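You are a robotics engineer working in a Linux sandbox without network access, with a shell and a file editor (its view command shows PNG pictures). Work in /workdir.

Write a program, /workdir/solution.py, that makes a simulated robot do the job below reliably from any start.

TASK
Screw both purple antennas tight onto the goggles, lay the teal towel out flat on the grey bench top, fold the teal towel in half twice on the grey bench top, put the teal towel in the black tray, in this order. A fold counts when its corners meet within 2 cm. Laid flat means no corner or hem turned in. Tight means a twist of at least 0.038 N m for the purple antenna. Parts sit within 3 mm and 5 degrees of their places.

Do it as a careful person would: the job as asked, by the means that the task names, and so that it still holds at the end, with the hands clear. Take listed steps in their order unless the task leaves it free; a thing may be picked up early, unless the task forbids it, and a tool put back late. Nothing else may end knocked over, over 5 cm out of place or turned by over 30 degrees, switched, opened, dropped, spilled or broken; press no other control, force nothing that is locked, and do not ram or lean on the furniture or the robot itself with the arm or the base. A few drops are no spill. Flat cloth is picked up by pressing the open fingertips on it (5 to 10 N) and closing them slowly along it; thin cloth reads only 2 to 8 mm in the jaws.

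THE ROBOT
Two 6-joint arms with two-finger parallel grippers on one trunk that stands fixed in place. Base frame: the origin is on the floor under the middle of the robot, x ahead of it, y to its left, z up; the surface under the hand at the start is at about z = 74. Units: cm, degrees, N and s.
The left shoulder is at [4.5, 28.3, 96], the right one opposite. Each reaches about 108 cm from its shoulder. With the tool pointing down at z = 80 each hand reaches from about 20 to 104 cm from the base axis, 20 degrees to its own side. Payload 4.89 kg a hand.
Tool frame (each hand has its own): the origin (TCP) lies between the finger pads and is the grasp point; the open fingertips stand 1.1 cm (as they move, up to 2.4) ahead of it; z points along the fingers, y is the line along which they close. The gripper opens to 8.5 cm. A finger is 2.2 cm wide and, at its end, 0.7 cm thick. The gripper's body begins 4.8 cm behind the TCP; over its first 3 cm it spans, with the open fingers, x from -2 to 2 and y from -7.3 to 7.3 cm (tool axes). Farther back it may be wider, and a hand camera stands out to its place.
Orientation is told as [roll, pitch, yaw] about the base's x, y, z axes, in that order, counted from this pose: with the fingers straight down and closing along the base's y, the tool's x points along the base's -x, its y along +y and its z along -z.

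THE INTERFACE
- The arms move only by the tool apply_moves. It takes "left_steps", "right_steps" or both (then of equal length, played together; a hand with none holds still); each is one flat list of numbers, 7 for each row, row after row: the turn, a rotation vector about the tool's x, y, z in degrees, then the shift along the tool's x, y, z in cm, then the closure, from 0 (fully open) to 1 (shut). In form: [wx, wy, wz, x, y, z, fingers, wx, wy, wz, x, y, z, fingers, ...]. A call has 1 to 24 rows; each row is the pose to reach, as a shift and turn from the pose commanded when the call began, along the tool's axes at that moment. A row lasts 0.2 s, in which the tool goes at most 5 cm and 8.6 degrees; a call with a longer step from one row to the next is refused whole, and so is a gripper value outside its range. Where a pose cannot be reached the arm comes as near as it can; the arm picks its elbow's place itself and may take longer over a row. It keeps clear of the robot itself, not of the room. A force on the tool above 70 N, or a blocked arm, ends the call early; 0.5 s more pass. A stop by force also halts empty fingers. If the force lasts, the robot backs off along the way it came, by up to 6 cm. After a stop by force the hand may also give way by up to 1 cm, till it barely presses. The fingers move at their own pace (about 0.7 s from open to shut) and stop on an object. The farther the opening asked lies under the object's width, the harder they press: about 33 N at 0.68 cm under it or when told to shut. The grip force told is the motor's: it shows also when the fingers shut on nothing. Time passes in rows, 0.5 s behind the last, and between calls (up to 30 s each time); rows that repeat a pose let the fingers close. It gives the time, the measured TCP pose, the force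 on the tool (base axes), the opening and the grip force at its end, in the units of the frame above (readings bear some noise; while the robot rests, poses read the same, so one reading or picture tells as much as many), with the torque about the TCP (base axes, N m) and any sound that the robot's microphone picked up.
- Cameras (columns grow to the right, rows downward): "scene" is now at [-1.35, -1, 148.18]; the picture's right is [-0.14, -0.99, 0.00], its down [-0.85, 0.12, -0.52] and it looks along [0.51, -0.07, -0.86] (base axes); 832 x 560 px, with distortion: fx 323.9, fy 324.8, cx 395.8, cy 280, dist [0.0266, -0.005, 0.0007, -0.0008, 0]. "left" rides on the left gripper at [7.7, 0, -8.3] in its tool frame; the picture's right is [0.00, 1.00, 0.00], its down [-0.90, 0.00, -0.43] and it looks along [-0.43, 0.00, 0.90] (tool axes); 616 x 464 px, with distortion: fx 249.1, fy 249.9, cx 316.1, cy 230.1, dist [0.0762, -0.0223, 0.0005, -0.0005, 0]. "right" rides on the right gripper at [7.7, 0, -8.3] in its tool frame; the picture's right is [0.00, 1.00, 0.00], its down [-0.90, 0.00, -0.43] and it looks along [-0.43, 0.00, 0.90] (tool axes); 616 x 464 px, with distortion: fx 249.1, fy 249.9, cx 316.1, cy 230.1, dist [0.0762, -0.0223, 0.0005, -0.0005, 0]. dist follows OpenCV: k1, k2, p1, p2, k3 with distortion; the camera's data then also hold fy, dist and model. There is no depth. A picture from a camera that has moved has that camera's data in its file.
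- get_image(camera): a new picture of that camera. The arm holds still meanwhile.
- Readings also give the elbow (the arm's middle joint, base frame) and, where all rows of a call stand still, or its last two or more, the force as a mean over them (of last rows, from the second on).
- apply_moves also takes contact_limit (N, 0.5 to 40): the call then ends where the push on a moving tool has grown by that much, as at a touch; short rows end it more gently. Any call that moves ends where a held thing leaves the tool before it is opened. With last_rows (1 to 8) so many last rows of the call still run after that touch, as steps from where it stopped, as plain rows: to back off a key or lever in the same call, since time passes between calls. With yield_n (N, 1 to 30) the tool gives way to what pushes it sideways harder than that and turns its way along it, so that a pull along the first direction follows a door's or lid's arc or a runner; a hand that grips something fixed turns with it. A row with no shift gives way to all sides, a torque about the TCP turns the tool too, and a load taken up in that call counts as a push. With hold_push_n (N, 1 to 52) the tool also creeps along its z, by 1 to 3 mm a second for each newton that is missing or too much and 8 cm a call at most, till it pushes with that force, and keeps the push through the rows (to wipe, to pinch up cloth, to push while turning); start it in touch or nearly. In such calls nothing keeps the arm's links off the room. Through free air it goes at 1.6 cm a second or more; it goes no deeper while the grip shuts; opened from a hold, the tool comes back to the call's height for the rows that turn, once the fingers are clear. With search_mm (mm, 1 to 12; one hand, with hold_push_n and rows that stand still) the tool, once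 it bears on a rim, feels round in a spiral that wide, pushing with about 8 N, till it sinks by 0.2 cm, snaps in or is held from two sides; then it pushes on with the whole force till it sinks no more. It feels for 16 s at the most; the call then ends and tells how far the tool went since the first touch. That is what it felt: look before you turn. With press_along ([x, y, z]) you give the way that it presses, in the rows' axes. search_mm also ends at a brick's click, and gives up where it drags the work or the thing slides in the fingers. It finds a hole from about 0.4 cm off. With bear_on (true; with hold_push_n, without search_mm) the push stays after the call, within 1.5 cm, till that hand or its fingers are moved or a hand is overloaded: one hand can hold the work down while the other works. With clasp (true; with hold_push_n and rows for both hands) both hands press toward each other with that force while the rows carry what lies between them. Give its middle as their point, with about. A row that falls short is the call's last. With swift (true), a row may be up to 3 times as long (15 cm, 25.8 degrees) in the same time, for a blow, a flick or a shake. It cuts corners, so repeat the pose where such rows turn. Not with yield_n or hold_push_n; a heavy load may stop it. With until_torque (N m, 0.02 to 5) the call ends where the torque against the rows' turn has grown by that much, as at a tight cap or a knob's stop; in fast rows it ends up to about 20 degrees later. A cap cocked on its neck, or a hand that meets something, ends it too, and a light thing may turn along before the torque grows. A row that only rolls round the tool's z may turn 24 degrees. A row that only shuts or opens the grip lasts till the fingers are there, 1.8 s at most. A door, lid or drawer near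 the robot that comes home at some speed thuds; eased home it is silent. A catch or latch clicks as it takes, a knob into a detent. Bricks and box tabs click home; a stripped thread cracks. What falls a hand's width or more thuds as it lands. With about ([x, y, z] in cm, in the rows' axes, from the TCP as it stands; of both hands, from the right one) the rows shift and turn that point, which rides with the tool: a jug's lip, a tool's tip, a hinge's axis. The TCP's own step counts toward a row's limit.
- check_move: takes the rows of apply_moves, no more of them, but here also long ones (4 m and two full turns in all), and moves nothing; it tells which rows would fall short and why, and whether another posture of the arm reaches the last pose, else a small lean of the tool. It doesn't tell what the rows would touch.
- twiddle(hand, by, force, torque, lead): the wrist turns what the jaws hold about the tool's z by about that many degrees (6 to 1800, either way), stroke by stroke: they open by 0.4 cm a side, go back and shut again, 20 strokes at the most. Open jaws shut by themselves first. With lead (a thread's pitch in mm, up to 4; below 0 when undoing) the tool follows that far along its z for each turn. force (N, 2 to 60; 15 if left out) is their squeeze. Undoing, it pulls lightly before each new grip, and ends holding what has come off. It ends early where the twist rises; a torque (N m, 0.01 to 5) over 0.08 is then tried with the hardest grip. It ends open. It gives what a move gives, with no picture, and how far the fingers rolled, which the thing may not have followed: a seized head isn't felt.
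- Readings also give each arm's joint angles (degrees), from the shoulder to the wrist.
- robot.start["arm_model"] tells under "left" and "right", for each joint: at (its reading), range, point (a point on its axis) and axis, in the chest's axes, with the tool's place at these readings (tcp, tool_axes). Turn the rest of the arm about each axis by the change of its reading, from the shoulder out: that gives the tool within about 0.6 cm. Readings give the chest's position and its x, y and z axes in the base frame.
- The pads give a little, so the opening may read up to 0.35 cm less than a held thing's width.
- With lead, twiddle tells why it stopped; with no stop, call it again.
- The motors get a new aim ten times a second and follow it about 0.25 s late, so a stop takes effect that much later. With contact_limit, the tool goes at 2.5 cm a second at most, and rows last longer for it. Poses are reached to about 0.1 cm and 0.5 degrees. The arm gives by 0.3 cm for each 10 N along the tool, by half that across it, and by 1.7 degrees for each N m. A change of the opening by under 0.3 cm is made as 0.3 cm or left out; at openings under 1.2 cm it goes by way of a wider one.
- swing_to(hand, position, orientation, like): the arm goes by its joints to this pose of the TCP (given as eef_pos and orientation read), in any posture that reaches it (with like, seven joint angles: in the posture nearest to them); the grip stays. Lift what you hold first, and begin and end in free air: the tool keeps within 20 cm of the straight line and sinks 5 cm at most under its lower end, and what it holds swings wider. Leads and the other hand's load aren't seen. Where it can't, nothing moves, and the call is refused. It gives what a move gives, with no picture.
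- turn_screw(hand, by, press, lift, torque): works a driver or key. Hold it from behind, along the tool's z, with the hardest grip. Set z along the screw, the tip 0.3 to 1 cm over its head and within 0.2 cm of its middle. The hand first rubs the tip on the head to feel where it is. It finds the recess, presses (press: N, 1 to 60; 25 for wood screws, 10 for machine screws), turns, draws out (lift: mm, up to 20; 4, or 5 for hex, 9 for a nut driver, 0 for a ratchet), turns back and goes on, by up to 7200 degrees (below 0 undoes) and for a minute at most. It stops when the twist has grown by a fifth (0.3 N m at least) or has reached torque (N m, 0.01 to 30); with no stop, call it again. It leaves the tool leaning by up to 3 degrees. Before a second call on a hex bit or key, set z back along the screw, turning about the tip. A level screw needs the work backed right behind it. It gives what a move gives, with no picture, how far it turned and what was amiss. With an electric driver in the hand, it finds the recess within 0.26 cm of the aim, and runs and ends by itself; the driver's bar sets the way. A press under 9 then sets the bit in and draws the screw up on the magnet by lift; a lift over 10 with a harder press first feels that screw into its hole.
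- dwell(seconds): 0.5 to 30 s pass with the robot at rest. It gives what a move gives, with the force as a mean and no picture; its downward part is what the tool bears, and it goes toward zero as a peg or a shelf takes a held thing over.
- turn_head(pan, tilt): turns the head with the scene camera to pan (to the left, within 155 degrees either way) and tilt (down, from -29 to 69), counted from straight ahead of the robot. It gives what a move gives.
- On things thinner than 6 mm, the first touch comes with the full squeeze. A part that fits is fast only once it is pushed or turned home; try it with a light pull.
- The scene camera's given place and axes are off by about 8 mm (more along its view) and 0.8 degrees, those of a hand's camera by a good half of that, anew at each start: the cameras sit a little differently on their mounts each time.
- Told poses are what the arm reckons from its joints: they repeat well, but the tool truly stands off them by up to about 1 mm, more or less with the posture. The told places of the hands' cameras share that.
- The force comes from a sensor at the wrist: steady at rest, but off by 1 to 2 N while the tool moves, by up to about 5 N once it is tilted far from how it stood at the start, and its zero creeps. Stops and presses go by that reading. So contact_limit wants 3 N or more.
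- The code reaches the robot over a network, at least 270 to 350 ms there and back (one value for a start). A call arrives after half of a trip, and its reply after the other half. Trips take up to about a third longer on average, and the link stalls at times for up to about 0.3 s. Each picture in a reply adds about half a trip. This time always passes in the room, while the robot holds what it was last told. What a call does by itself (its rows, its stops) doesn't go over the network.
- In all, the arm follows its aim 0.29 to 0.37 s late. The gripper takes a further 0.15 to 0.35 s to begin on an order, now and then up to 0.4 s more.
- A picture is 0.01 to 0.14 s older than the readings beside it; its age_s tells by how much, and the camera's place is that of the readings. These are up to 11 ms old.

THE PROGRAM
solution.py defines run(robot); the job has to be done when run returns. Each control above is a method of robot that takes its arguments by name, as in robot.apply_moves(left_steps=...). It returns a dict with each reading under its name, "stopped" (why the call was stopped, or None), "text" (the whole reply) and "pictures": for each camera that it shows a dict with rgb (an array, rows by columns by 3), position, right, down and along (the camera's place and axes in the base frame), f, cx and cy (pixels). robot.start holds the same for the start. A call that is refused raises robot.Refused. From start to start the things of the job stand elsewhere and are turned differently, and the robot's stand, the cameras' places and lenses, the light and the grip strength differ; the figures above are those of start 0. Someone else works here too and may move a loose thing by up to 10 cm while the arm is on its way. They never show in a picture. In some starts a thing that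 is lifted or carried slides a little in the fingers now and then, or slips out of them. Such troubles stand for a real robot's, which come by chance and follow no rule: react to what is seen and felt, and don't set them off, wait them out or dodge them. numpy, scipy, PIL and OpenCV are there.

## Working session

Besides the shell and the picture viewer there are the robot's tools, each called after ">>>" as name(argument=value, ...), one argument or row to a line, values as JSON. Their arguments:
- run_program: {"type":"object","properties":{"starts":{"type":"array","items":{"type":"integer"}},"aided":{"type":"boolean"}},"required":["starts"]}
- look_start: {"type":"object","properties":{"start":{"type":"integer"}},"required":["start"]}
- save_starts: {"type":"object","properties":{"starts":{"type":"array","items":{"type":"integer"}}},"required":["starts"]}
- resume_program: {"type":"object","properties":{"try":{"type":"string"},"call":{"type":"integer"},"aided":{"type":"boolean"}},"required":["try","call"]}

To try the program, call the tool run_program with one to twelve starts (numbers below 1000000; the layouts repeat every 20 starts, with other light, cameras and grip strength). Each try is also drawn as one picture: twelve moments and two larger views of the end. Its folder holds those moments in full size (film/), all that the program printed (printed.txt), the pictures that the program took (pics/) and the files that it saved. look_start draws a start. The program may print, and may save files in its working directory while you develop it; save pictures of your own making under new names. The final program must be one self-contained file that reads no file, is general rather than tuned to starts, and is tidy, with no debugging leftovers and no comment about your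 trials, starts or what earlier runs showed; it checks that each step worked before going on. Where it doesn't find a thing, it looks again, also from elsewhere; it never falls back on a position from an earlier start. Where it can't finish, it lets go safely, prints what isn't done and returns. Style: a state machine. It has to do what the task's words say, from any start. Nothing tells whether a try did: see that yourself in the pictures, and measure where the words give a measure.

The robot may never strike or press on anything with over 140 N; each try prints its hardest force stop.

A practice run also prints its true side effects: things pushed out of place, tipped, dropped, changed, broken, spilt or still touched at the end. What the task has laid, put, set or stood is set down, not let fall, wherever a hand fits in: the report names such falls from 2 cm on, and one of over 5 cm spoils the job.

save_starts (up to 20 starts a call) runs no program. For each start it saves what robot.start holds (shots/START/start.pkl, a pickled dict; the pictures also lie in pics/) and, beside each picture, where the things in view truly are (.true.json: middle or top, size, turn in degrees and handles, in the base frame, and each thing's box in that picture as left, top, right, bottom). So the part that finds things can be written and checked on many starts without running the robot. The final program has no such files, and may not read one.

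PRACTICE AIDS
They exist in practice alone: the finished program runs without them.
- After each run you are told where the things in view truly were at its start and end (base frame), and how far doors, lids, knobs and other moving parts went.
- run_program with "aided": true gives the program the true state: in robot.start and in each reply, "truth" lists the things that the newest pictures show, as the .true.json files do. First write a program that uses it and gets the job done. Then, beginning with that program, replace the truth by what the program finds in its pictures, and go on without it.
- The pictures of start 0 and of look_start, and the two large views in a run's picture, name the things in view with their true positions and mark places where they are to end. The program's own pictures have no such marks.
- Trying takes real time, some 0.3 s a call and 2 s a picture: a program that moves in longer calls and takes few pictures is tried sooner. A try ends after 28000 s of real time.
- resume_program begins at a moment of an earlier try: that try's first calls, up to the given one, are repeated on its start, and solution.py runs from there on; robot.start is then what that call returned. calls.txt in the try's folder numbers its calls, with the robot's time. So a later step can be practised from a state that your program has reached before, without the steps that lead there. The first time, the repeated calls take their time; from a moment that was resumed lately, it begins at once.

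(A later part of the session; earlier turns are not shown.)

```bash
cd /workdir; ls; ls src dev; wc -l src/*.py dev/e40.py dev/e41.py; cat src/a_head.py
```

```text
__pycache__
dev
pics
runs
shots
solution.py
src
start0
v
dev:
base0.py
before_scene.py
build.sh
col.py
crop.py
e1.py
e10.py
e11.py
e12.py
e13.py
e14.py
e15.py
e16.py
e17.py
e18.py
e19.py
e2.py
e20.py
e21.py
e22.py
e23.py
e24.py
e25.py
e26.py
e27.py
e28.py
e29.py
e3.py
e30.py
e31.py
e32.py
e33.py
e34.py
e35.py
e36.py
e37.py
e38.py
e39.py
e4.py
e40.py
e41.py
e5.py
e6.py
e7.py
e8.py
e9.py
f2.py
f3.py
fix.py
g_towel_029.py
g_towel_032.py
g_towel_043.py
g_towel_045.py
g_towel_047.py
g_towel_052.py
g_towel_old.py
last.sh
lg.sh
load.py
lookpics.py
looks.py
mont.py
nth.py
pick.py
t1.py
t2.py
t3.py
t4.py
t5.py
t6.py
t7.py
t8.py
t_mount.py
t_mount2.py
util.py

src:
a_head.py
b_view.py
c_arms.py
d_cloth.py
e_site.py
f_antenna.py
g_towel.py
   92 src/a_head.py
  159 src/b_view.py
  176 src/c_arms.py
  150 src/d_cloth.py
  157 src/e_site.py
  255 src/f_antenna.py
  384 src/g_towel.py
  158 dev/e40.py
   33 dev/e41.py
 1564 total
"""Screw two antennas onto video goggles, then spread, fold and stow a towel.

Lengths are in cm, angles in degrees, forces in N; places are in the base frame.
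"""
import itertools

import cv2
import numpy as np
from scipy import ndimage, optimize, spatial
from scipy.spatial.transform import Rotation

LEFT, RIGHT = "left", "right"
HANDS = (LEFT, RIGHT)
SIDE = {LEFT: 1.0, RIGHT: -1.0}
UP = np.array([0.0, 0.0, 1.0])
FINGERS_DOWN = np.diag([-1.0, 1.0, -1.0])

# The gripper.
JAW_MAX = 8.5
PAD_HALF_WIDTH = 1.1
TIP_OPEN, TIP_SHUT = 1.1, 2.4
CLEAR_ROWS = 268  # Above this row of a hand's picture the fingers hide nothing.

# The arm: from the TCP to the wrist, the wrist's two offsets, and the two long links nearly stretched.
HAND_LENGTH, WRIST_BACK, WRIST_OFFSET, ARM_SPAN = 24.2, 10.0, 13.4, 80.0
ARM_NEAR = 30.5  # Low over the bench the wrist comes no nearer to the arm's root.

# The things of the job.
BENCH_ABOUT = 74.0
TOWEL_LONG, TOWEL_SHORT, CLOTH = 43.8, 29.4, 0.3
TRAY_LONG, TRAY_SHORT, TRAY_HEIGHT = 28.5, 21.5, 3.5
GOGGLES_LONG, GOGGLES_SHORT, GOGGLES_TOP = 17.2, 11.9, 4.2
STUD_GAP, STUD_FORWARD, STUD_TOP = 11.0, 3.4, 5.2
CAP_WIDTH, CAP_TO_NUT, CAP_OVER_FOOT, ANTENNA_LENGTH = 1.66, 2.85, 3.6, 4.6
LYING_SLOPE, SEATED_FOOT, THREAD_LEAD_MM, TIGHT_TWIST = 3.0, 4.6, 0.7, 0.055


class Setback(Exception):
    """A step did not work; the state machine decides how to go on."""


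# ---------------------------------------------------------------- geometry

def wrap(angle, period=360.0):
    return (angle + period / 2) % period - period / 2


def norm(v):
    return float(np.linalg.norm(v))


def unit(v):
    return np.asarray(v, float) / max(norm(v), 1e-9)


def azimuth(v):
    return float(np.degrees(np.arctan2(v[1], v[0])))


def heading(angle):
    return np.array([np.cos(np.radians(angle)), np.sin(np.radians(angle))])


def at(xy, z):
    return np.array([xy[0], xy[1], z], float)


def raised(places, z):
    return np.concatenate([places, np.full(np.shape(places)[:-1] + (1,), z)], axis=-1)


def turn(axis, angle):
    return Rotation.from_rotvec(unit(axis) * angle, degrees=True).as_matrix()


def attitude(yaw=0.0, tilt=0.0, toward=0.0):
    """Tool axes: turned by yaw, the fingers tilted from straight down toward an azimuth."""
    return turn(at(heading(toward - 90.0), 0.0), tilt) @ turn(UP, yaw) @ FINGERS_DOWN


def split_attitude(axes):
    """The yaw and the tilt (a level rotation vector) that make up these tool axes."""
    axis = np.cross(UP, -axes[:, 2])
    tilt = unit(axis) * np.degrees(np.arctan2(norm(axis), -axes[2, 2]))
    level = Rotation.from_rotvec(-tilt, degrees=True).as_matrix() @ axes @ FINGERS_DOWN
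    return azimuth(level[:, 0]), tilt


def tip_length(opening):
    """How far the fingertips stand ahead of the TCP."""
    return TIP_SHUT - (TIP_SHUT - TIP_OPEN) * (opening / JAW_MAX) ** 2.2
```

```bash
cd /workdir; cat src/c_arms.py
```

```text
# ---------------------------------------------------------------- the arms

class Pose:
    """A place and attitude of a TCP, with the jaws' opening."""

    def __init__(self, position, axes, opening):
        self.position, self.axes, self.opening = np.array(position, float), axes, float(opening)

    def but(self, position=None, axes=None, opening=None, shift=(0, 0, 0)):
        return Pose((self.position if position is None else np.array(position, float)) + shift,
                    self.axes if axes is None else axes, self.opening if opening is None else opening)


class Arms:
    """Moves the two hands between poses of the base frame and takes their pictures."""

    def __init__(self, robot):
        self.robot = robot
        self.reading = robot.dwell(seconds=0.5)
        self.aim = {hand: self.measured(hand) for hand in HANDS}
        self.mount = {}
        self.root = {hand: np.array([6.0, 42.0 * SIDE[hand], 0.0]) + self.reading["chest position"] for hand in HANDS}

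    def measured(self, hand, opening=None):
        axes = Rotation.from_euler("xyz", self.reading[hand + "_orientation"], degrees=True).as_matrix()
        return Pose(self.reading[hand + "_eef_pos"], axes @ FINGERS_DOWN,
                    min(self.width(hand), JAW_MAX) if opening is None else opening)

    def width(self, hand):
        return self.reading[hand + "_gripper_width"]

    def holds(self, hand):
        return self.aim[hand].opening < 0.1 and self.width(hand) > 0.1

    def force(self, hand):
        return np.array(self.reading[hand + "_ft_force"], float)

    def yaw(self, hand):
        return split_attitude(self.aim[hand].axes)[0]

    def facing(self, hand, position):
        """The yaw at which the wrist stands in the middle of its range."""
        out = position[:2] - self.root[hand][:2]
        return azimuth(out) + SIDE[hand] * np.degrees(np.arcsin(min(1.0, WRIST_OFFSET / norm(out))))

    def wrist_turn(self, hand, position, yaw):
        return wrap(yaw - self.facing(hand, position))

    def easier_yaw(self, hand, place, yaw, later_place=None, later_turn=0.0):
        """The yaw or its opposite, whichever leaves the wrist more room here and after a later turn."""
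        swing = 0.0 if later_place is None else wrap(self.facing(hand, later_place) - self.facing(hand, place))

        def strain(choice):
            now = self.wrist_turn(hand, place, choice)
            return max(abs(now), abs(now + later_turn - swing))

        return min((yaw, yaw + 180.0), key=strain)

    def reaches(self, hand, position, axes=FINGERS_DOWN):
        wrist = position - HAND_LENGTH * axes[:, 2]
        across = at(heading(self.facing(hand, wrist) + 90.0), 0.0)
        wrist = wrist + WRIST_BACK * unit(np.cross(across, axes[:, 2])) + SIDE[hand] * WRIST_OFFSET * across
        return norm(wrist - self.root[hand]) < ARM_SPAN

    def cramped(self, hand, position, axes=FINGERS_DOWN):
        """By how much the wrist would stand too near the arm's root."""
        out = position - HAND_LENGTH * axes[:, 2] - self.root[hand]
        return ARM_NEAR - 0.4 * max(out[2] - 7.0, 0.0) - norm(out[:2])

    def upright(self, hand, position, yaw, opening):
        """A pose with the fingers down, or leaning as little as the arm's reach demands."""
        position = np.array(position, float)
        cramped = self.cramped(hand, position)
        if cramped > 0:
            tilt = np.degrees(np.arcsin(min(cramped / HAND_LENGTH, 0.8)))
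            return Pose(position, attitude(yaw, tilt, azimuth(self.root[hand] - position)), opening)
        for tilt in range(0, 65, 5):
            axes = attitude(yaw, tilt, self.facing(hand, position))
            if self.reaches(hand, position, axes):
                return Pose(position, axes, opening)
        raise Setback("a place is out of reach")

    def paths(self, goals, step, least=1):
        """Rows that lead the hands through their poses in step, the wrists staying within their range."""
        goals = {hand: goal if isinstance(goal, list) else [goal] for hand, goal in goals.items()}
        rows, last = {hand: [] for hand in goals}, dict(self.aim)
        for k in range(max(map(len, goals.values()))):
            legs, count = {}, least
            for hand, poses in goals.items():
                goal = poses[min(k, len(poses) - 1)]
                start, end = self.coordinates(hand, last[hand]), self.coordinates(hand, goal)
                legs[hand], last[hand] = (start, end - start), goal
                shift, rotation = norm((end - start)[:3]), norm((end - start)[3:6])
                only_rolls = len(goals) == 1 and norm((end - start)[:5]) < 1e-6
                count = max(count, int(np.ceil(max(shift / step, rotation / (22.0 if only_rolls else 7.6)))))
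            for hand, (start, change) in legs.items():
                for q in start + change * np.arange(1, count + 1)[:, None] / count:
                    lean = Rotation.from_rotvec([q[3], q[4], 0], degrees=True).as_matrix()
                    rows[hand].append(Pose(q[:3], lean @ attitude(q[5]), q[6] if least > 1 else last[hand].opening))
        return rows

    def coordinates(self, hand, pose):
        yaw, tilt = split_attitude(pose.axes)
        yaw = self.facing(hand, pose.position) + self.wrist_turn(hand, pose.position, yaw)
        return np.concatenate([pose.position, tilt[:2], [yaw, pose.opening]])

    def numbers(self, hand, rows):
        base, flat = self.aim[hand], []
        for row in rows:
            flat += [*Rotation.from_matrix(base.axes.T @ row.axes).as_rotvec(degrees=True),
                     *(base.axes.T @ (row.position - base.position)), np.clip(1 - row.opening / JAW_MAX, 0, 1)]
        return [float(value) for value in flat]

    def note(self, reply, hands=()):
        """Take in a reply; the named hands are aimed anew at where they stand."""
        self.reading = reply
        for hand in hands:
            self.aim[hand] = self.measured(hand, self.aim[hand].opening)
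        return reply

    def rest(self, seconds=0.5, hands=()):
        self.note(self.robot.dwell(seconds=seconds), hands)

    def miss(self, hand, pose):
        """How far the hand stands from a pose: cm, degrees."""
        now = self.measured(hand)
        return np.array([norm(now.position - pose.position),
                         np.degrees(Rotation.from_matrix(now.axes.T @ pose.axes).magnitude())])

    def play(self, rows, **options):
        """Play the hands' rows together; returns why they ended early, or None."""
        length = len(next(iter(rows.values())))
        size = int(np.ceil(length / np.ceil(length / 24)))
        for first in range(0, length, size):
            part = {hand: poses[first:first + size] for hand, poses in rows.items()}
            steps = {hand + "_steps": self.numbers(hand, poses) for hand, poses in part.items()}
            self.reading = reply = self.robot.apply_moves(**steps, **options)
            self.aim.update({hand: poses[-1] for hand, poses in part.items()})
            stopped = reply["stopped"]
            if stopped or "hold_push_n" in options:
                self.note(reply, part)
            elif any(np.any(self.miss(hand, self.aim[hand]) > (1.2, 4.0)) for hand in part):
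                self.note(reply, part)
                stopped = "the arm fell short"
            if stopped:
                log("STOP", stopped[:140], reply["text"][:0 if "left the tool" in stopped else 900].replace("\n", " | "))  # dev
                return stopped
        return None

    def move(self, goals, step=4.5):
        """Move through free air; goals maps each hand to a pose or a list of poses."""
        stopped = self.play(self.paths(goals, step))
        if stopped:
            raise Setback("a move was stopped: " + stopped)

    def touch(self, hand, depth, step=0.2):
        """Sink by this much at most; returns whether the hand met something."""
        return bool(self.play(self.paths({hand: self.aim[hand].but(shift=-depth * UP)}, step), contact_limit=3.0))

    def jaws(self, openings, rows=1, **options):
        goals = {hand: self.aim[hand].but(opening=width) for hand, width in openings.items()}
        return self.play(self.paths(goals, 1.0, least=rows), **options)

    def view(self, camera):
        return View(self.robot.get_image(camera=camera)["pictures"][camera], self.mount.get(camera))

    def calibrate(self, hand):
        """Learn how the camera sits on the open hand; returns whether the pads showed well enough."""
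        self.mount.pop(hand, None)
        self.rest()
        pose = self.measured(hand)
        self.mount[hand], agreement = fit_mount(self.view(hand), pose.position, pose.axes, self.width(hand))
        log("mount", hand, self.mount[hand].round(2), agreement)  # dev
        return agreement > 0.35
```

```bash
cd /workdir; cat src/f_antenna.py
```

```text
# ---------------------------------------------------------------- handling the antennas

class Antenna:
    """A loose antenna: the middles of its cap and of its nut, and the views that showed them."""

    def __init__(self, cap, nut, views):
        self.cap, self.nut, self.views = cap, nut, views
        self.axis = unit(cap - nut)
        self.bearing = azimuth(self.axis)
        self.slope = float(np.degrees(np.arcsin(self.axis[2])))

    def clutter(self, z):
        """The places round it that neither view shows as bare bench."""
        places = grid(self.cap[:2], 8.0, 0.1).reshape(-1, 2)
        bare = np.any([view.look_up(view.clutter(), places, z + 0.3) < 0.5 for view in self.views], axis=0)
        along, across = ((places - self.cap[:2]) @ heading(self.bearing + angle) for angle in (0.0, 90.0))
        own = (along < 1.45) & (along > -norm((self.cap - self.nut)[:2]) - 1.15) & (np.abs(across) < 1.15)
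        return places[~bare & ~own]

    def grips(self, z):
        """Ways to take it from above as (place, yaw, opening), those that leave the fingers most room first."""
        way, aside = heading(self.bearing), heading(self.bearing + 90.0)
        choices = [(self.cap[:2] + slide * way + shift * aside, self.bearing + skew, 3.1,
                    0.3 * abs(slide) + 0.6 * abs(shift) + 0.012 * abs(skew))
                   for slide in (0.0, 0.4, -0.4, 0.8) for shift in (0.0, 0.35, -0.35) for skew in (0, 15, -15, 30, -30)]
        if abs(self.slope) < 15.0:
            choices += [(self.cap[:2] - 1.3 * way + shift * aside, self.bearing + 90.0, ANTENNA_LENGTH + 1.4, 0.45 + 0.6 * abs(shift))
                        for shift in (0.0, 0.35, -0.35)]
        clutter = self.clutter(z)

        def merit(choice):
            place, yaw, opening, cost = choice
            beyond = np.abs((clutter - place) @ np.array([heading(yaw), heading(yaw + 90.0)]).T) - (PAD_HALF_WIDTH, opening / 2 + 0.8)
            gaps = np.linalg.norm(np.maximum(beyond, 0.0), axis=1)
            return gaps.min(initial=0.8) - min(0.01 * np.sum(gaps == 0), 2.0) - cost

        return [choice[:3] for choice in sorted(choices, key=merit, reverse=True)]


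class AntennaWork:
    """Brings an antenna to a free spot, stands it on its nut, takes it from above and screws it onto a stud."""

    LAID_BEARING = 90.0
    CARRY = 10.5
    GRIP_OVER_FOOT = 5.0

    def __init__(self, arms, site, spot):
        self.arms, self.site, self.spot = arms, site, spot

    def lift(self, height):
        aim = self.arms.aim[RIGHT]
        self.arms.move({RIGHT: aim.but(at(aim.position, max(aim.position[2], self.site.z + height)))})

    def look_twice(self, place, height, opening, wrist_turns):
        """Two views from opposite sides; the errors of the camera's mount cancel between them."""
        arms, views = self.arms, []
        for wrist_turn in wrist_turns:
            position = at(place, self.site.z + height)
            arms.move({RIGHT: arms.upright(RIGHT, position, arms.facing(RIGHT, position) + wrist_turn, opening)})
            views.append(arms.view(RIGHT))
        return views

    def examine(self, place, attempt=0):
        """The loose antenna at about this place, or None."""
        arms, z = self.arms, self.site.z
        first = 90.0 + (0.0, 60.0, -60.0)[attempt % 3]
        turns = sorted((first, first - 180.0), key=lambda t: abs(t - arms.wrist_turn(RIGHT, arms.aim[RIGHT].position, arms.yaw(RIGHT))))
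        views = self.look_twice(place, 13.0, JAW_MAX, turns)
        caps = [cap for cap in sightings(views, "purple") if norm(cap[:2] - place) < 4.0 and -1.0 < cap[2] - z < 7.0]
        if not caps:
            return None
        cap = min(caps, key=lambda cap: norm(cap[:2] - place) + 0.3 * abs(cap[2] - z))
        nuts = sightings(views, "gold")
        if cap[2] - z > 2.6 and any(norm((nut - cap)[:2]) < 0.7 for nut in nuts):
            log("EXAM stands", cap.round(2), ants(arms))  # dev
            return Antenna(at(cap, z + CAP_OVER_FOOT), at(cap, z + CAP_OVER_FOOT - CAP_TO_NUT), views)
        nut = min(nuts, key=lambda nut: abs(norm(nut - cap) - CAP_TO_NUT), default=None)
        log("EXAM", cap.round(2), None if nut is None else nut.round(2), ants(arms))  # dev
        if nut is None or abs(norm(nut - cap) - CAP_TO_NUT) > 1.0:
            return None
        low = min(cap[2] - CAP_WIDTH / 2, nut[2] - 0.65)
        settle = (z - low) * UP if low < z + 1.2 else 0.0
        return Antenna(cap + settle, nut + settle, views)

    def close_on(self, *widths):
        """Shut the jaws gently and make sure that they hold something of one of these widths."""
        self.arms.jaws({RIGHT: min(widths[0], self.arms.aim[RIGHT].opening) - 0.7}, rows=4)
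        self.arms.jaws({RIGHT: 0.0})
        log("  closed", brief(self.arms, RIGHT))  # dev
        self.confirm(*widths)

    def confirm(self, *widths):
        if not any(-0.45 < self.arms.width(RIGHT) - width < 0.5 for width in widths):
            raise Setback("the antenna is not in the fingers")

    def set_down(self, pose, opening):
        """Lower what is held till it meets the bench, at about this pose, and let go."""
        arms = self.arms
        arms.move({RIGHT: [pose.but(at(pose.position, arms.aim[RIGHT].position[2])), pose.but(shift=1.0 * UP)]}, step=3.5)
        held = arms.holds(RIGHT)
        if not arms.touch(RIGHT, 2.0) or not held:
            raise Setback("the antenna was not set down")
        log("  set down %.2f" % (arms.measured(RIGHT).position[2] - pose.position[2]), brief(arms, RIGHT))  # dev
        arms.jaws({RIGHT: arms.width(RIGHT)})
        arms.jaws({RIGHT: opening}, rows=6)
        self.lift(13.0)

    def fetch(self, antenna, attempt):
        """Take a lying antenna from above and lay it down at the free spot, turned for the next grip."""
        arms, z = self.arms, self.site.z
        grips = antenna.grips(z)
        place, yaw, opening = grips[(0, 0, 6, 15, 30)[attempt % 5]]
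        endwise = opening > ANTENNA_LENGTH
        turning = wrap(self.LAID_BEARING - antenna.bearing if endwise else self.LAID_BEARING - yaw)
        yaw = min((yaw, yaw + 180.0), key=lambda yaw: max(
            abs(arms.wrist_turn(RIGHT, place, yaw)), abs(arms.wrist_turn(RIGHT, self.spot, yaw + turning))))
        axes = arms.upright(RIGHT, at(place, z + 3.0), yaw, opening).axes
        tips = at(place, max(antenna.cap[2] - CAP_WIDTH / 2, z) + 0.25)
        grip = Pose(tips - tip_length(opening - 1.4) * axes[:, 2] + PAD_HALF_WIDTH * abs(axes[2, 0]) * UP
                    + opening / 2 * abs(axes[2, 1]) * UP, axes, opening)
        log("FETCH", (place - antenna.cap[:2]).round(1), "skew %.0f open %.1f slope %.0f" % (wrap(yaw - antenna.bearing, 180), opening, antenna.slope))  # dev
        arms.move({RIGHT: [grip.but(grip.position - run * axes[:, 2]) for run in (10.0, 6.0)]})
        if arms.play(arms.paths({RIGHT: grip}, 0.5), contact_limit=4.0):
            if arms.measured(RIGHT).position[2] > grip.position[2] + 0.6:
                raise Setback("the fingers met something beside the antenna")
            arms.move({RIGHT: arms.aim[RIGHT].but(shift=0.15 * UP)})
        width = ANTENNA_LENGTH if endwise else CAP_WIDTH
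        self.close_on(width)
        grip = arms.aim[RIGHT]
        self.lift(self.CARRY + TIP_SHUT)
        self.confirm(width)
        level = turn(np.cross(UP, antenna.axis), antenna.slope * (abs(antenna.slope) > 15.0))
        swing = turn(UP, turning) @ level
        self.set_down(Pose(at(self.spot, z + CAP_WIDTH / 2) + swing @ (grip.position - antenna.cap), swing @ grip.axes, 0.0),
                      width + 1.8)

    def ready_to_stand(self, antenna):
        return (norm(antenna.cap[:2] - self.spot) < 3.5 and abs(antenna.slope) < 15.0
                and abs(wrap(antenna.bearing - self.LAID_BEARING)) < 30.0)

    def stand(self, antenna):
        """Take the cap with the fingers slanting toward the nut, turn the antenna upright and stand it on the spot."""
        arms, z = self.arms, self.site.z
        axes = attitude(antenna.bearing, 45.0, antenna.bearing + 180.0)
        grip = Pose(at(antenna.cap, z + 0.25) - axes @ (-PAD_HALF_WIDTH, 0.0, TIP_SHUT), axes, 3.6)
        arms.move({RIGHT: [grip.but(shift=9.0 * UP), grip.but(shift=2.0 * UP)]})
        if arms.play(arms.paths({RIGHT: grip}, 0.5), contact_limit=4.0):
            arms.move({RIGHT: arms.aim[RIGHT].but(shift=0.2 * UP)})
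        self.close_on(CAP_WIDTH)
        grip = arms.measured(RIGHT, 0.0)
        swing = turn(np.cross(at(heading(antenna.bearing), 0.0), UP), 90.0 - LYING_SLOPE)
        upright = Pose(at(self.spot, z + CAP_OVER_FOOT) + swing @ (grip.position - at(antenna.cap, z + CAP_WIDTH / 2)),
                       swing @ grip.axes, 0.0)
        arms.move({RIGHT: [grip.but(shift=4.0 * UP), upright.but(shift=3.0 * UP)]})
        self.confirm(CAP_WIDTH)
        self.set_down(upright, 4.4)

    def nut_in_hand(self, view):
        """The pixel at which the held antenna's nut shows."""
        pose = self.arms.measured(RIGHT)
        expected = view.project(pose.position + (self.GRIP_OVER_FOOT - 0.8) * pose.axes[:, 2])
        return min(view.spots("gold", 60, 320), key=lambda spot: norm(spot - expected), default=np.zeros(2))

    def take_upright(self, antenna):
        """Take a standing antenna from above; returns where its foot is in the hand, and the nut's pixel."""
        arms = self.arms
        foot = at(antenna.cap, self.site.z)
        grip = Pose(foot + self.GRIP_OVER_FOOT * UP, attitude(arms.yaw(RIGHT)), 3.4)
        arms.move({RIGHT: grip.but(shift=3.5 * UP)})
        if arms.play(arms.paths({RIGHT: grip}, 0.5), contact_limit=4.0):
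            raise Setback("the fingers met the standing antenna")
        self.centre(np.array([0.0, 0.0, self.GRIP_OVER_FOOT]), foot)
        self.close_on(CAP_WIDTH)
        pose = arms.measured(RIGHT)
        return pose.axes.T @ (foot - pose.position) * (1.0, 0.0, 1.0), self.nut_in_hand(arms.view(RIGHT))

    def centre(self, point, place):
        """Bring a point of the tool frame right over a place."""
        arms = self.arms
        for _ in range(3):
            pose = arms.measured(RIGHT)
            off = (place - pose.position - pose.axes @ point)[:2]
            if norm(off) < 0.04:
                return
            arms.move({RIGHT: arms.aim[RIGHT].but(shift=at(off, 0.0))})

    def locate_stud(self, stud, nut_pixel):
        """The exact place of the bare stud that was seen at about this place, or None."""
        z = self.site.z
        views = self.look_twice(stud, STUD_TOP + self.GRIP_OVER_FOOT + 5.0, 0.0, (-15.0, 165.0))
        log("  nut pixel", nut_pixel.round(1), [self.nut_in_hand(view).round(1) for view in views])  # dev
        if norm(self.nut_in_hand(views[-1]) - nut_pixel) > 3.5:
            raise Setback("the antenna has slid in the fingers")
        points = [point for point in sightings(views, "gold") if norm(point[:2] - stud) < 2.5 and abs(point[2] - z - 4.7) < 1.2]
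        log("STUD", [p.round(2) for p in points], true_studs(self.arms))  # dev
        return min(points, key=lambda point: norm(point[:2] - stud), default=None)

    def seat(self, foot, nut_pixel):
        """Set the held antenna's nut over a bare stud."""
        arms, site = self.arms, self.site
        self.lift(self.CARRY + self.GRIP_OVER_FOOT)
        for attempt in range(3):
            if attempt:
                site.goggles = site.search("the goggles", lambda view: find_goggles(view, site.z), site.goggles.middle, 26.0)
            self.confirm(CAP_WIDTH)
            stud = self.locate_stud(site.goggles.bare[0], nut_pixel) if site.goggles.bare else None
            if stud is not None:
                break
        else:
            raise Setback("no bare stud can be seen")
        axes = attitude(arms.yaw(RIGHT))
        arms.move({RIGHT: Pose(at(stud, site.z + STUD_TOP + 0.5) - axes @ foot, axes, 0.0)}, step=2.0)
        self.centre(foot, stud)
        arms.touch(RIGHT, 1.8)
        for search in (False, True):
            if search:
                arms.play({RIGHT: [arms.aim[RIGHT]] * 4}, hold_push_n=6.0, search_mm=3.0)
            sunk = site.z + STUD_TOP - (arms.measured(RIGHT).position[2] - foot[2])
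            log("SEAT sunk %.2f" % sunk, brief(arms, RIGHT), ants(arms))  # dev
            if sunk > 0.3:
                return stud
        raise Setback("the nut did not go over the stud")

    def rolled(self, wrist_turn):
        aim = self.arms.aim[RIGHT]
        angle = self.arms.wrist_turn(RIGHT, aim.position, self.arms.yaw(RIGHT)) - wrist_turn
        return {RIGHT: aim.but(axes=aim.axes @ turn(UP, angle))}

    def screw(self):
        """Run the seated antenna down in long strokes and tighten it; returns whether it came tight."""
        arms = self.arms
        for stroke in range(3):
            arms.play(arms.paths(self.rolled(-165.0), 1.0), hold_push_n=4.0, until_torque=0.05)
            log("  stroke", brief(arms, RIGHT), arms.reading["right_torque"], ants(arms))  # dev
            arms.jaws({RIGHT: 3.0})
            arms.move(self.rolled(165.0 if stroke < 2 else 90.0))
            self.close_on(CAP_WIDTH)
        push = {"hold_push_n": P["push"]} if P["push"] else {}
        def roll(angles, **o):
            aim = arms.aim[RIGHT]
            st = arms.play({RIGHT: [aim.but(axes=aim.axes @ turn(UP, a)) for a in angles]}, **o, **push)
            log("  roll %.1f" % arms.measured(RIGHT).position[2], arms.reading["right_orientation"][2], arms.reading["right_torque"], arms.force(RIGHT), [a[1] for a in ants(arms)], (st or "")[:90]); return st
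        roll([20, 40, 60, 60, 60])
        if P["first"]:
            for k in range(7): roll([3, 6, 8, 8, 8, 8])
        else:
            for k in range(2):
                if roll(list(np.arange(1, 25) * 2.5), until_torque=0.05): break
            for k in range(2): arms.rest(); log("   rest", arms.reading["right_torque"], [a[1] for a in ants(arms)])
        P["first"] = False
        arms.jaws({RIGHT: 3.0})
        for k in range(2): arms.rest(); log("   open", arms.reading["right_torque"], ants(arms))
        return True
```

```bash
cd /workdir; cat src/e_site.py; cat dev/e41.py; cat dev/util.py
```

```text
# ---------------------------------------------------------------- seeing the bench and what stands on it

def share(values):
    """The mean of values, of which those out of sight count as nought."""
    return float(np.mean(np.nan_to_num(values)))


class Goggles:
    """The goggles, known by their two studs; bare holds those that bear no antenna."""

    def __init__(self, studs, bare):
        self.studs, self.bare = studs, bare
        self.along = unit(studs[1] - studs[0])
        self.forward = heading(azimuth(self.along) - 90.0)
        self.middle = (studs[0] + studs[1]) / 2 - STUD_FORWARD * self.forward

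    def outline(self, angles=np.arange(0, 360, 9), margin=0.0):
        angles = np.radians(angles)[:, None]
        return (self.middle + (GOGGLES_LONG / 2 + margin) * np.cos(angles) * self.along
                + (GOGGLES_SHORT / 2 + margin) * np.sin(angles) * self.forward)


def find_goggles(view, z):
    """Two studs, bare or capped, that stand on white with a black strap behind them."""
    capped = view.places("purple", z + SEATED_FOOT + CAP_OVER_FOOT - 0.2)
    bare = [place for place in view.places("gold", z + STUD_TOP - 0.5) if all(norm(place - c) > 1.6 for c in capped)]
    ring = np.array([heading(angle) for angle in range(0, 360, 20)])
    on_white = [(place, is_bare) for places, is_bare in ((bare, True), (capped, False)) for place in places
                if share(view.look_up(view.light > 1.2 * view.grey, place + 1.3 * ring, z + GOGGLES_TOP)) > 0.4]
    black, best, least = view.blackness(), None, 0.45
    for pair in itertools.permutations(on_white, 2):
        if abs(norm(pair[0][0] - pair[1][0]) - STUD_GAP) < 1.2:
            goggles = Goggles([place for place, _ in pair], [place for place, is_bare in pair if is_bare])
            strap = np.array([goggles.outline(np.arange(215, 326, 5), margin) for margin in np.arange(-1.6, 0.7, 0.25)])
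            merit = share(np.nan_to_num(view.look_up(black, strap, z + 2.5)).max(axis=0))
            if merit > least:
                best, least = goggles, merit
    return best


def tray_rim(middle, bearing, margin=0.0):
    """Points along the four sides of the tray's rim."""
    run = np.linspace(-0.9, 0.9, 25)[:, None]
    along, across = (TRAY_LONG / 2 + margin) * heading(bearing), (TRAY_SHORT / 2 + margin) * heading(bearing + 90.0)
    return middle + np.array([along + run * across, across + run * along, -along + run * across, -across + run * along])


def find_tray(view, z):
    """The middle and the bearing of the black rectangle that the tray's rim draws."""
    cell, black = 0.5, view.blackness()
    places = grid(view.position[:2] + (8.0, 0.0), 50.0, cell)
    plan = np.nan_to_num(view.look_up(black, places, z + TRAY_HEIGHT)).astype(np.float32)
    guesses = []
    for bearing in range(-90, 90, 3):
        kernel = np.zeros((91, 91), np.float32)
        for margin, weight in ((-0.2, 0.01), (0.9, -0.006)):
            np.add.at(kernel, tuple(np.round(tray_rim(0.0, bearing, margin).reshape(-1, 2).T / cell).astype(int) + 45), weight)
        fit = cv2.filter2D(plan, -1, kernel, borderType=cv2.BORDER_CONSTANT)
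        guesses.append((fit.max(), *places.reshape(-1, 2)[fit.argmax()], bearing))
    _, *middle, bearing = max(guesses)
    sides = sorted(map(share, view.look_up(black, tray_rim(middle, bearing, -0.2), z + TRAY_HEIGHT)))
    return (np.array(middle), float(bearing)) if sides[1] > 0.55 and max(guesses)[0] > 0.33 else None


def find_front(view, z, behind):
    """The x, short of a place on the bench, at which the floor gives way to the lighter top all along."""
    places = grid(behind + (-34.0, 18.0), 32.0, 0.25)
    plan = view.look_up(np.log(view.light), places, z)
    steps = np.median(np.nan_to_num(plan[4:] - plan[:-4]), axis=1)
    k = int(np.argmax(ndimage.uniform_filter1d(steps, 3)))
    return float(places[k + 2, 0, 0]) if steps[k] > 0.12 else None


def find_wood(view, z, near):
    """The places that the wooden holder covers."""
    places = grid(near, 36.0, 0.5)
    return places[ndimage.binary_opening(view.look_up(view.paint("wood"), places, z + 1.8) > 0.5, np.ones((4, 4)))]


def find_caps(view, z, goggles):
    """The places of the antennas that are not on the goggles."""
    return [view.on_plane(spot, z + CAP_WIDTH / 2)[0] for spot in view.spots("purple", 20)
            if all(norm(view.on_plane(spot, z + SEATED_FOOT + CAP_OVER_FOOT)[0] - stud) > 1.6 for stud in goggles.studs)]


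class Site:
    """Finds the bench and the things that stand on it, and the lane that they leave for the towel."""

    LOOKOUTS = ((37, -20), (52, -40), (66, -25), (42, 0), (42, -55), (62, -55), (62, 0), (80, -25), (32, -15))

    def __init__(self, arms):
        self.arms, self.z = arms, BENCH_ABOUT
        self.parking = {LEFT: (42.0, 50.0), RIGHT: (45.0, -28.0)}

    def views(self, near=None, height=33.0):
        """The right hand's pictures, first of a likely place, then from one lookout after the other."""
        arms = self.arms
        for place in ([] if near is None else [near]) + list(self.LOOKOUTS):
            pose = arms.upright(RIGHT, at(place, self.z + height), 0.0, 0.0 if arms.holds(RIGHT) else JAW_MAX)
            risen = arms.aim[RIGHT].but(at(arms.aim[RIGHT].position, max(arms.aim[RIGHT].position[2], self.z + 14.0)))
            arms.move({RIGHT: [risen, pose]})
            yield arms.view(RIGHT)

    def search(self, what, find, near=None, height=33.0):
        for view in self.views(near, height):
            found = find(view)
            if found is not None:
                return found
        raise Setback(what + " cannot be seen")

    def survey(self):
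        goggles = front = tray = None
        wood, caps = np.zeros((0, 2)), []
        for count, view in enumerate(self.views()):
            goggles, tray = goggles or find_goggles(view, self.z), tray or find_tray(view, self.z)
            if goggles:
                front = front or find_front(view, self.z, goggles.middle)
                wood = max(wood, find_wood(view, self.z, goggles.middle), key=len)
                caps = max(caps, find_caps(view, self.z, goggles), key=len)
            if goggles and front and tray and (count > 1 or len(wood) > 100 and len(caps) >= len(goggles.bare)):
                break
        else:
            raise Setback("the goggles, the tray or the bench's edge cannot be seen")
        self.goggles, self.front, (self.tray, self.tray_heading), self.wood, self.caps = goggles, front, tray, wood, caps
        self.near = max(front + 3.5, 37.0)
        self.right = self.obstacles()[:, 1].max() + 10.0
        self.parking[RIGHT] = (45.0, min(-28.0, self.right - 35.0))

    def obstacles(self):
        return np.vstack([self.goggles.outline(), self.wood])

    def clearance(self, place):
        return float(np.linalg.norm(self.obstacles() - place, axis=1).min())

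    def free_spot(self):
        """A place behind the other things at which the right hand has room to lean to either side."""
        others = np.vstack([self.obstacles(), tray_rim(self.tray, self.tray_heading).reshape(-1, 2), *self.caps])
        spots = [np.array([self.front + depth, self.tray[1] + aside]) for depth in range(36, 56, 2) for aside in range(0, 26, 2)]
        spots = [spot for spot in spots if self.arms.reaches(RIGHT, at(spot + (3.0, 0.0), self.z + 16.0))]
        if not spots:
            raise Setback("no free place of the bench is within reach")
        return max(spots, key=lambda spot: min(np.linalg.norm(others - spot, axis=1).min(), 10.0)
                   - 0.05 * norm(spot - self.goggles.middle))

    def feel_top(self, place):
        """Learn the bench's height by touching it."""
        arms = self.arms
        above = arms.upright(RIGHT, at(place, self.z + 14.0), 0.0, 0.0)
        arms.move({RIGHT: [above, above.but(at(place, self.z + TIP_SHUT + 2.0))]})
        touched = arms.touch(RIGHT, 4.0)
        z = arms.measured(RIGHT).position[2] - TIP_SHUT
        arms.move({RIGHT: above})
        if not touched:
            raise Setback("the bench's top was not felt")
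        self.z = z
def run(robot):
    global P
    P = dict(push=(0, 3, 6)[[0, 1, 2, 6, 7, 8, 10, 11, 14, 15, 17, 19].index(layout(robot.start)) % 3], first=True); log(P)
    A = Arms(robot); site = Site(A)
    for h in HANDS: A.calibrate(h)
    A.move({LEFT: Pose(at(site.parking[LEFT], 104), attitude(), JAW_MAX)})
    site.survey(); b = things(robot.start, "grey bench top")[0]["top"]
    log("SITE t", A.reading["t"], "front %.1f" % (site.front - b[0] + 34.2), "tray", (site.tray - (b[0] - 16, b[1] - 67.8)).round(1), "%.0f" % site.tray_heading, site.goggles.middle.round(1), [c.round(1) for c in site.caps], len(site.wood), "right %.1f" % site.right, ants(A))
    spot = site.free_spot(); site.feel_top(spot); log("SPOT", spot - b[:2], spot, "z %.2f" % site.z, brief(A, RIGHT))
    W = AntennaWork(A, site, spot); done = 0; fails = 0; place = site.caps[0]; misses = 0
    for it in range(16):
        try:
            a = W.examine(place, misses)
            if a is None:
                misses += 1
                if misses > 3: break
                place = site.search("an antenna", lambda v: min(find_caps(v, site.z, site.goggles), key=lambda c: norm(c - place), default=None), place, 26.0); continue
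            if a.slope > 65:
                stud = W.seat(*W.take_upright(a))
                tight = W.screw(); W.lift(14); done += 1; log("TIGHT", tight, A.reading["t"])
                site.survey(); log("SURVEY", site.goggles.middle.round(1), site.goggles.bare, site.caps, ants(A))
                if done == 2: break
                place = site.caps[0]; continue
            if W.ready_to_stand(a): W.stand(a)
            else: W.fetch(a, fails)
            place = spot
        except (Setback, robot.Refused) as e:
            log("SETBACK", e, brief(A, RIGHT), ants(A)); fails += 1; A.view(RIGHT)
            if fails > 3: break
            if A.holds(RIGHT):
                W.lift(15.5); A.move({RIGHT: [A.aim[RIGHT].but(at(spot, 89.5)), A.aim[RIGHT].but(at(spot, 81))]}); A.touch(RIGHT, 5); place = spot
            A.jaws({RIGHT: A.width(RIGHT) + 1.5}, rows=4); W.lift(13)
    print("done", done, "fails", fails, "t", A.reading["t"])

# ---- dev helpers
import pickle, os
def things(r, name):
    return [o for o in r.get("truth", []) if o["name"] == name]
def log(*a):
    with open("log.txt", "a") as f: print(*a, file=f)
def brief(A, h):
    r = A.reading
    return "t %.1f %s %s F %s w %.2f gf %.1f %s" % (r["t"], r[h + "_eef_pos"], r[h + "_orientation"], r[h + "_ft_force"], r[h + "_gripper_width"], r[h + "_grasp_force"], (r["stopped"] or "")[:150])
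def tw(A):
    t = things(A.reading, "teal towel")
    return (t[0]["own_corners"], t[0]["lies_open"], t[0]["top_z"]) if t else None
def ants(A):
    return [(o["centre"], o["yaw"], o["tilt"]) for o in things(A.reading, "purple antenna") + things(A.reading, "video goggles")]
def true_studs(A):
    return [(np.array(o["centre"][:2]) + k * 5.45 * heading(o["yaw"]) + 3.4 * heading(o["yaw"] - 90)).round(2) for o in things(A.reading, "video goggles") for k in (1, -1)]
def corners_now(A): return np.array(tw(A)[0])
class Rep:
    def __init__(s, A, origin, way, across):
        c = corners_now(A); s.A, s.o, s.w, s.a = A, origin, way, across
        u = (c[:, :2] - origin) @ way; i = np.argsort(-u); lo = sorted(i[:2], key=lambda k: c[k, 2]); hi = sorted(i[2:], key=lambda k: -c[k, 2])
        s.order = [lo[0], lo[1], hi[0], hi[1]]
    def __call__(s, name):
        c = corners_now(s.A); log(name, " ".join("%s(%.1f %.1f %.1f)" % (n, (c[i, :2] - s.o) @ s.w, (c[i, :2] - s.o) @ s.a, c[i, 2] - 74) for n, i in zip("CDBA", s.order)), "max %.1f" % spatial.distance.pdist(c[:, :2]).max(), tw(s.A)[1:], "F %.1f" % norm(s.A.force(LEFT)))
class Rep2:
    def __init__(s, A, layers):
        c = corners_now(A); s.A = A; i = np.argsort(-c[:, 1]); key = (lambda k: c[k, 0]) if layers == 1 else (lambda k: c[k, 2])
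        s.order = sorted(i[:2], key=key) + sorted(i[2:], key=key); s.names = ("Ln", "Lf", "Rn", "Rf") if layers == 1 else "CDAB"
        if layers == 2 and hasattr(A, "low"): s.order = sorted(i[:2], key=lambda k: k not in A.low) + sorted(i[2:], key=lambda k: k not in A.low)
    def __call__(s, name, origin=None):
        c = corners_now(s.A); o = c[:, :2].mean(axis=0) if origin is None else origin
        if name == "HANG" and s.names != "CDAB": s.A.low = list(np.argsort(c[:, 0])[:2])
        log(name, " ".join("%s(%.1f %.1f %.1f)" % (n, *(c[i, :2] - o), c[i, 2] - 74) for n, i in zip(s.names, s.order)), "m%.1f" % spatial.distance.pdist(c[:, :2]).max(), tw(s.A)[1:])
LAYOUTS = [[31.5, -10.3], [41.7, -35.2], [49.7, -9.7], [45.1, -24.2], [49.9, -23.1], [35.6, -13.6], [35.1, -13.2], [40.3, -16.4], [43.9, -14.4], [41.3, -12.8], [47.6, -18.3], [46.4, -28.5], [30.9, -9.5], [43.9, -18.8], [49.6, -26.7], [31.9, -14.1], [39.0, -25.7], [35.4, -25.6], [53.7, -29.3], [55.5, -4.1]]
def layout(s0): return int(np.argmin(np.linalg.norm(np.array(LAYOUTS) - things(s0, 'video goggles')[0]['centre'][:2], axis=1)))
```

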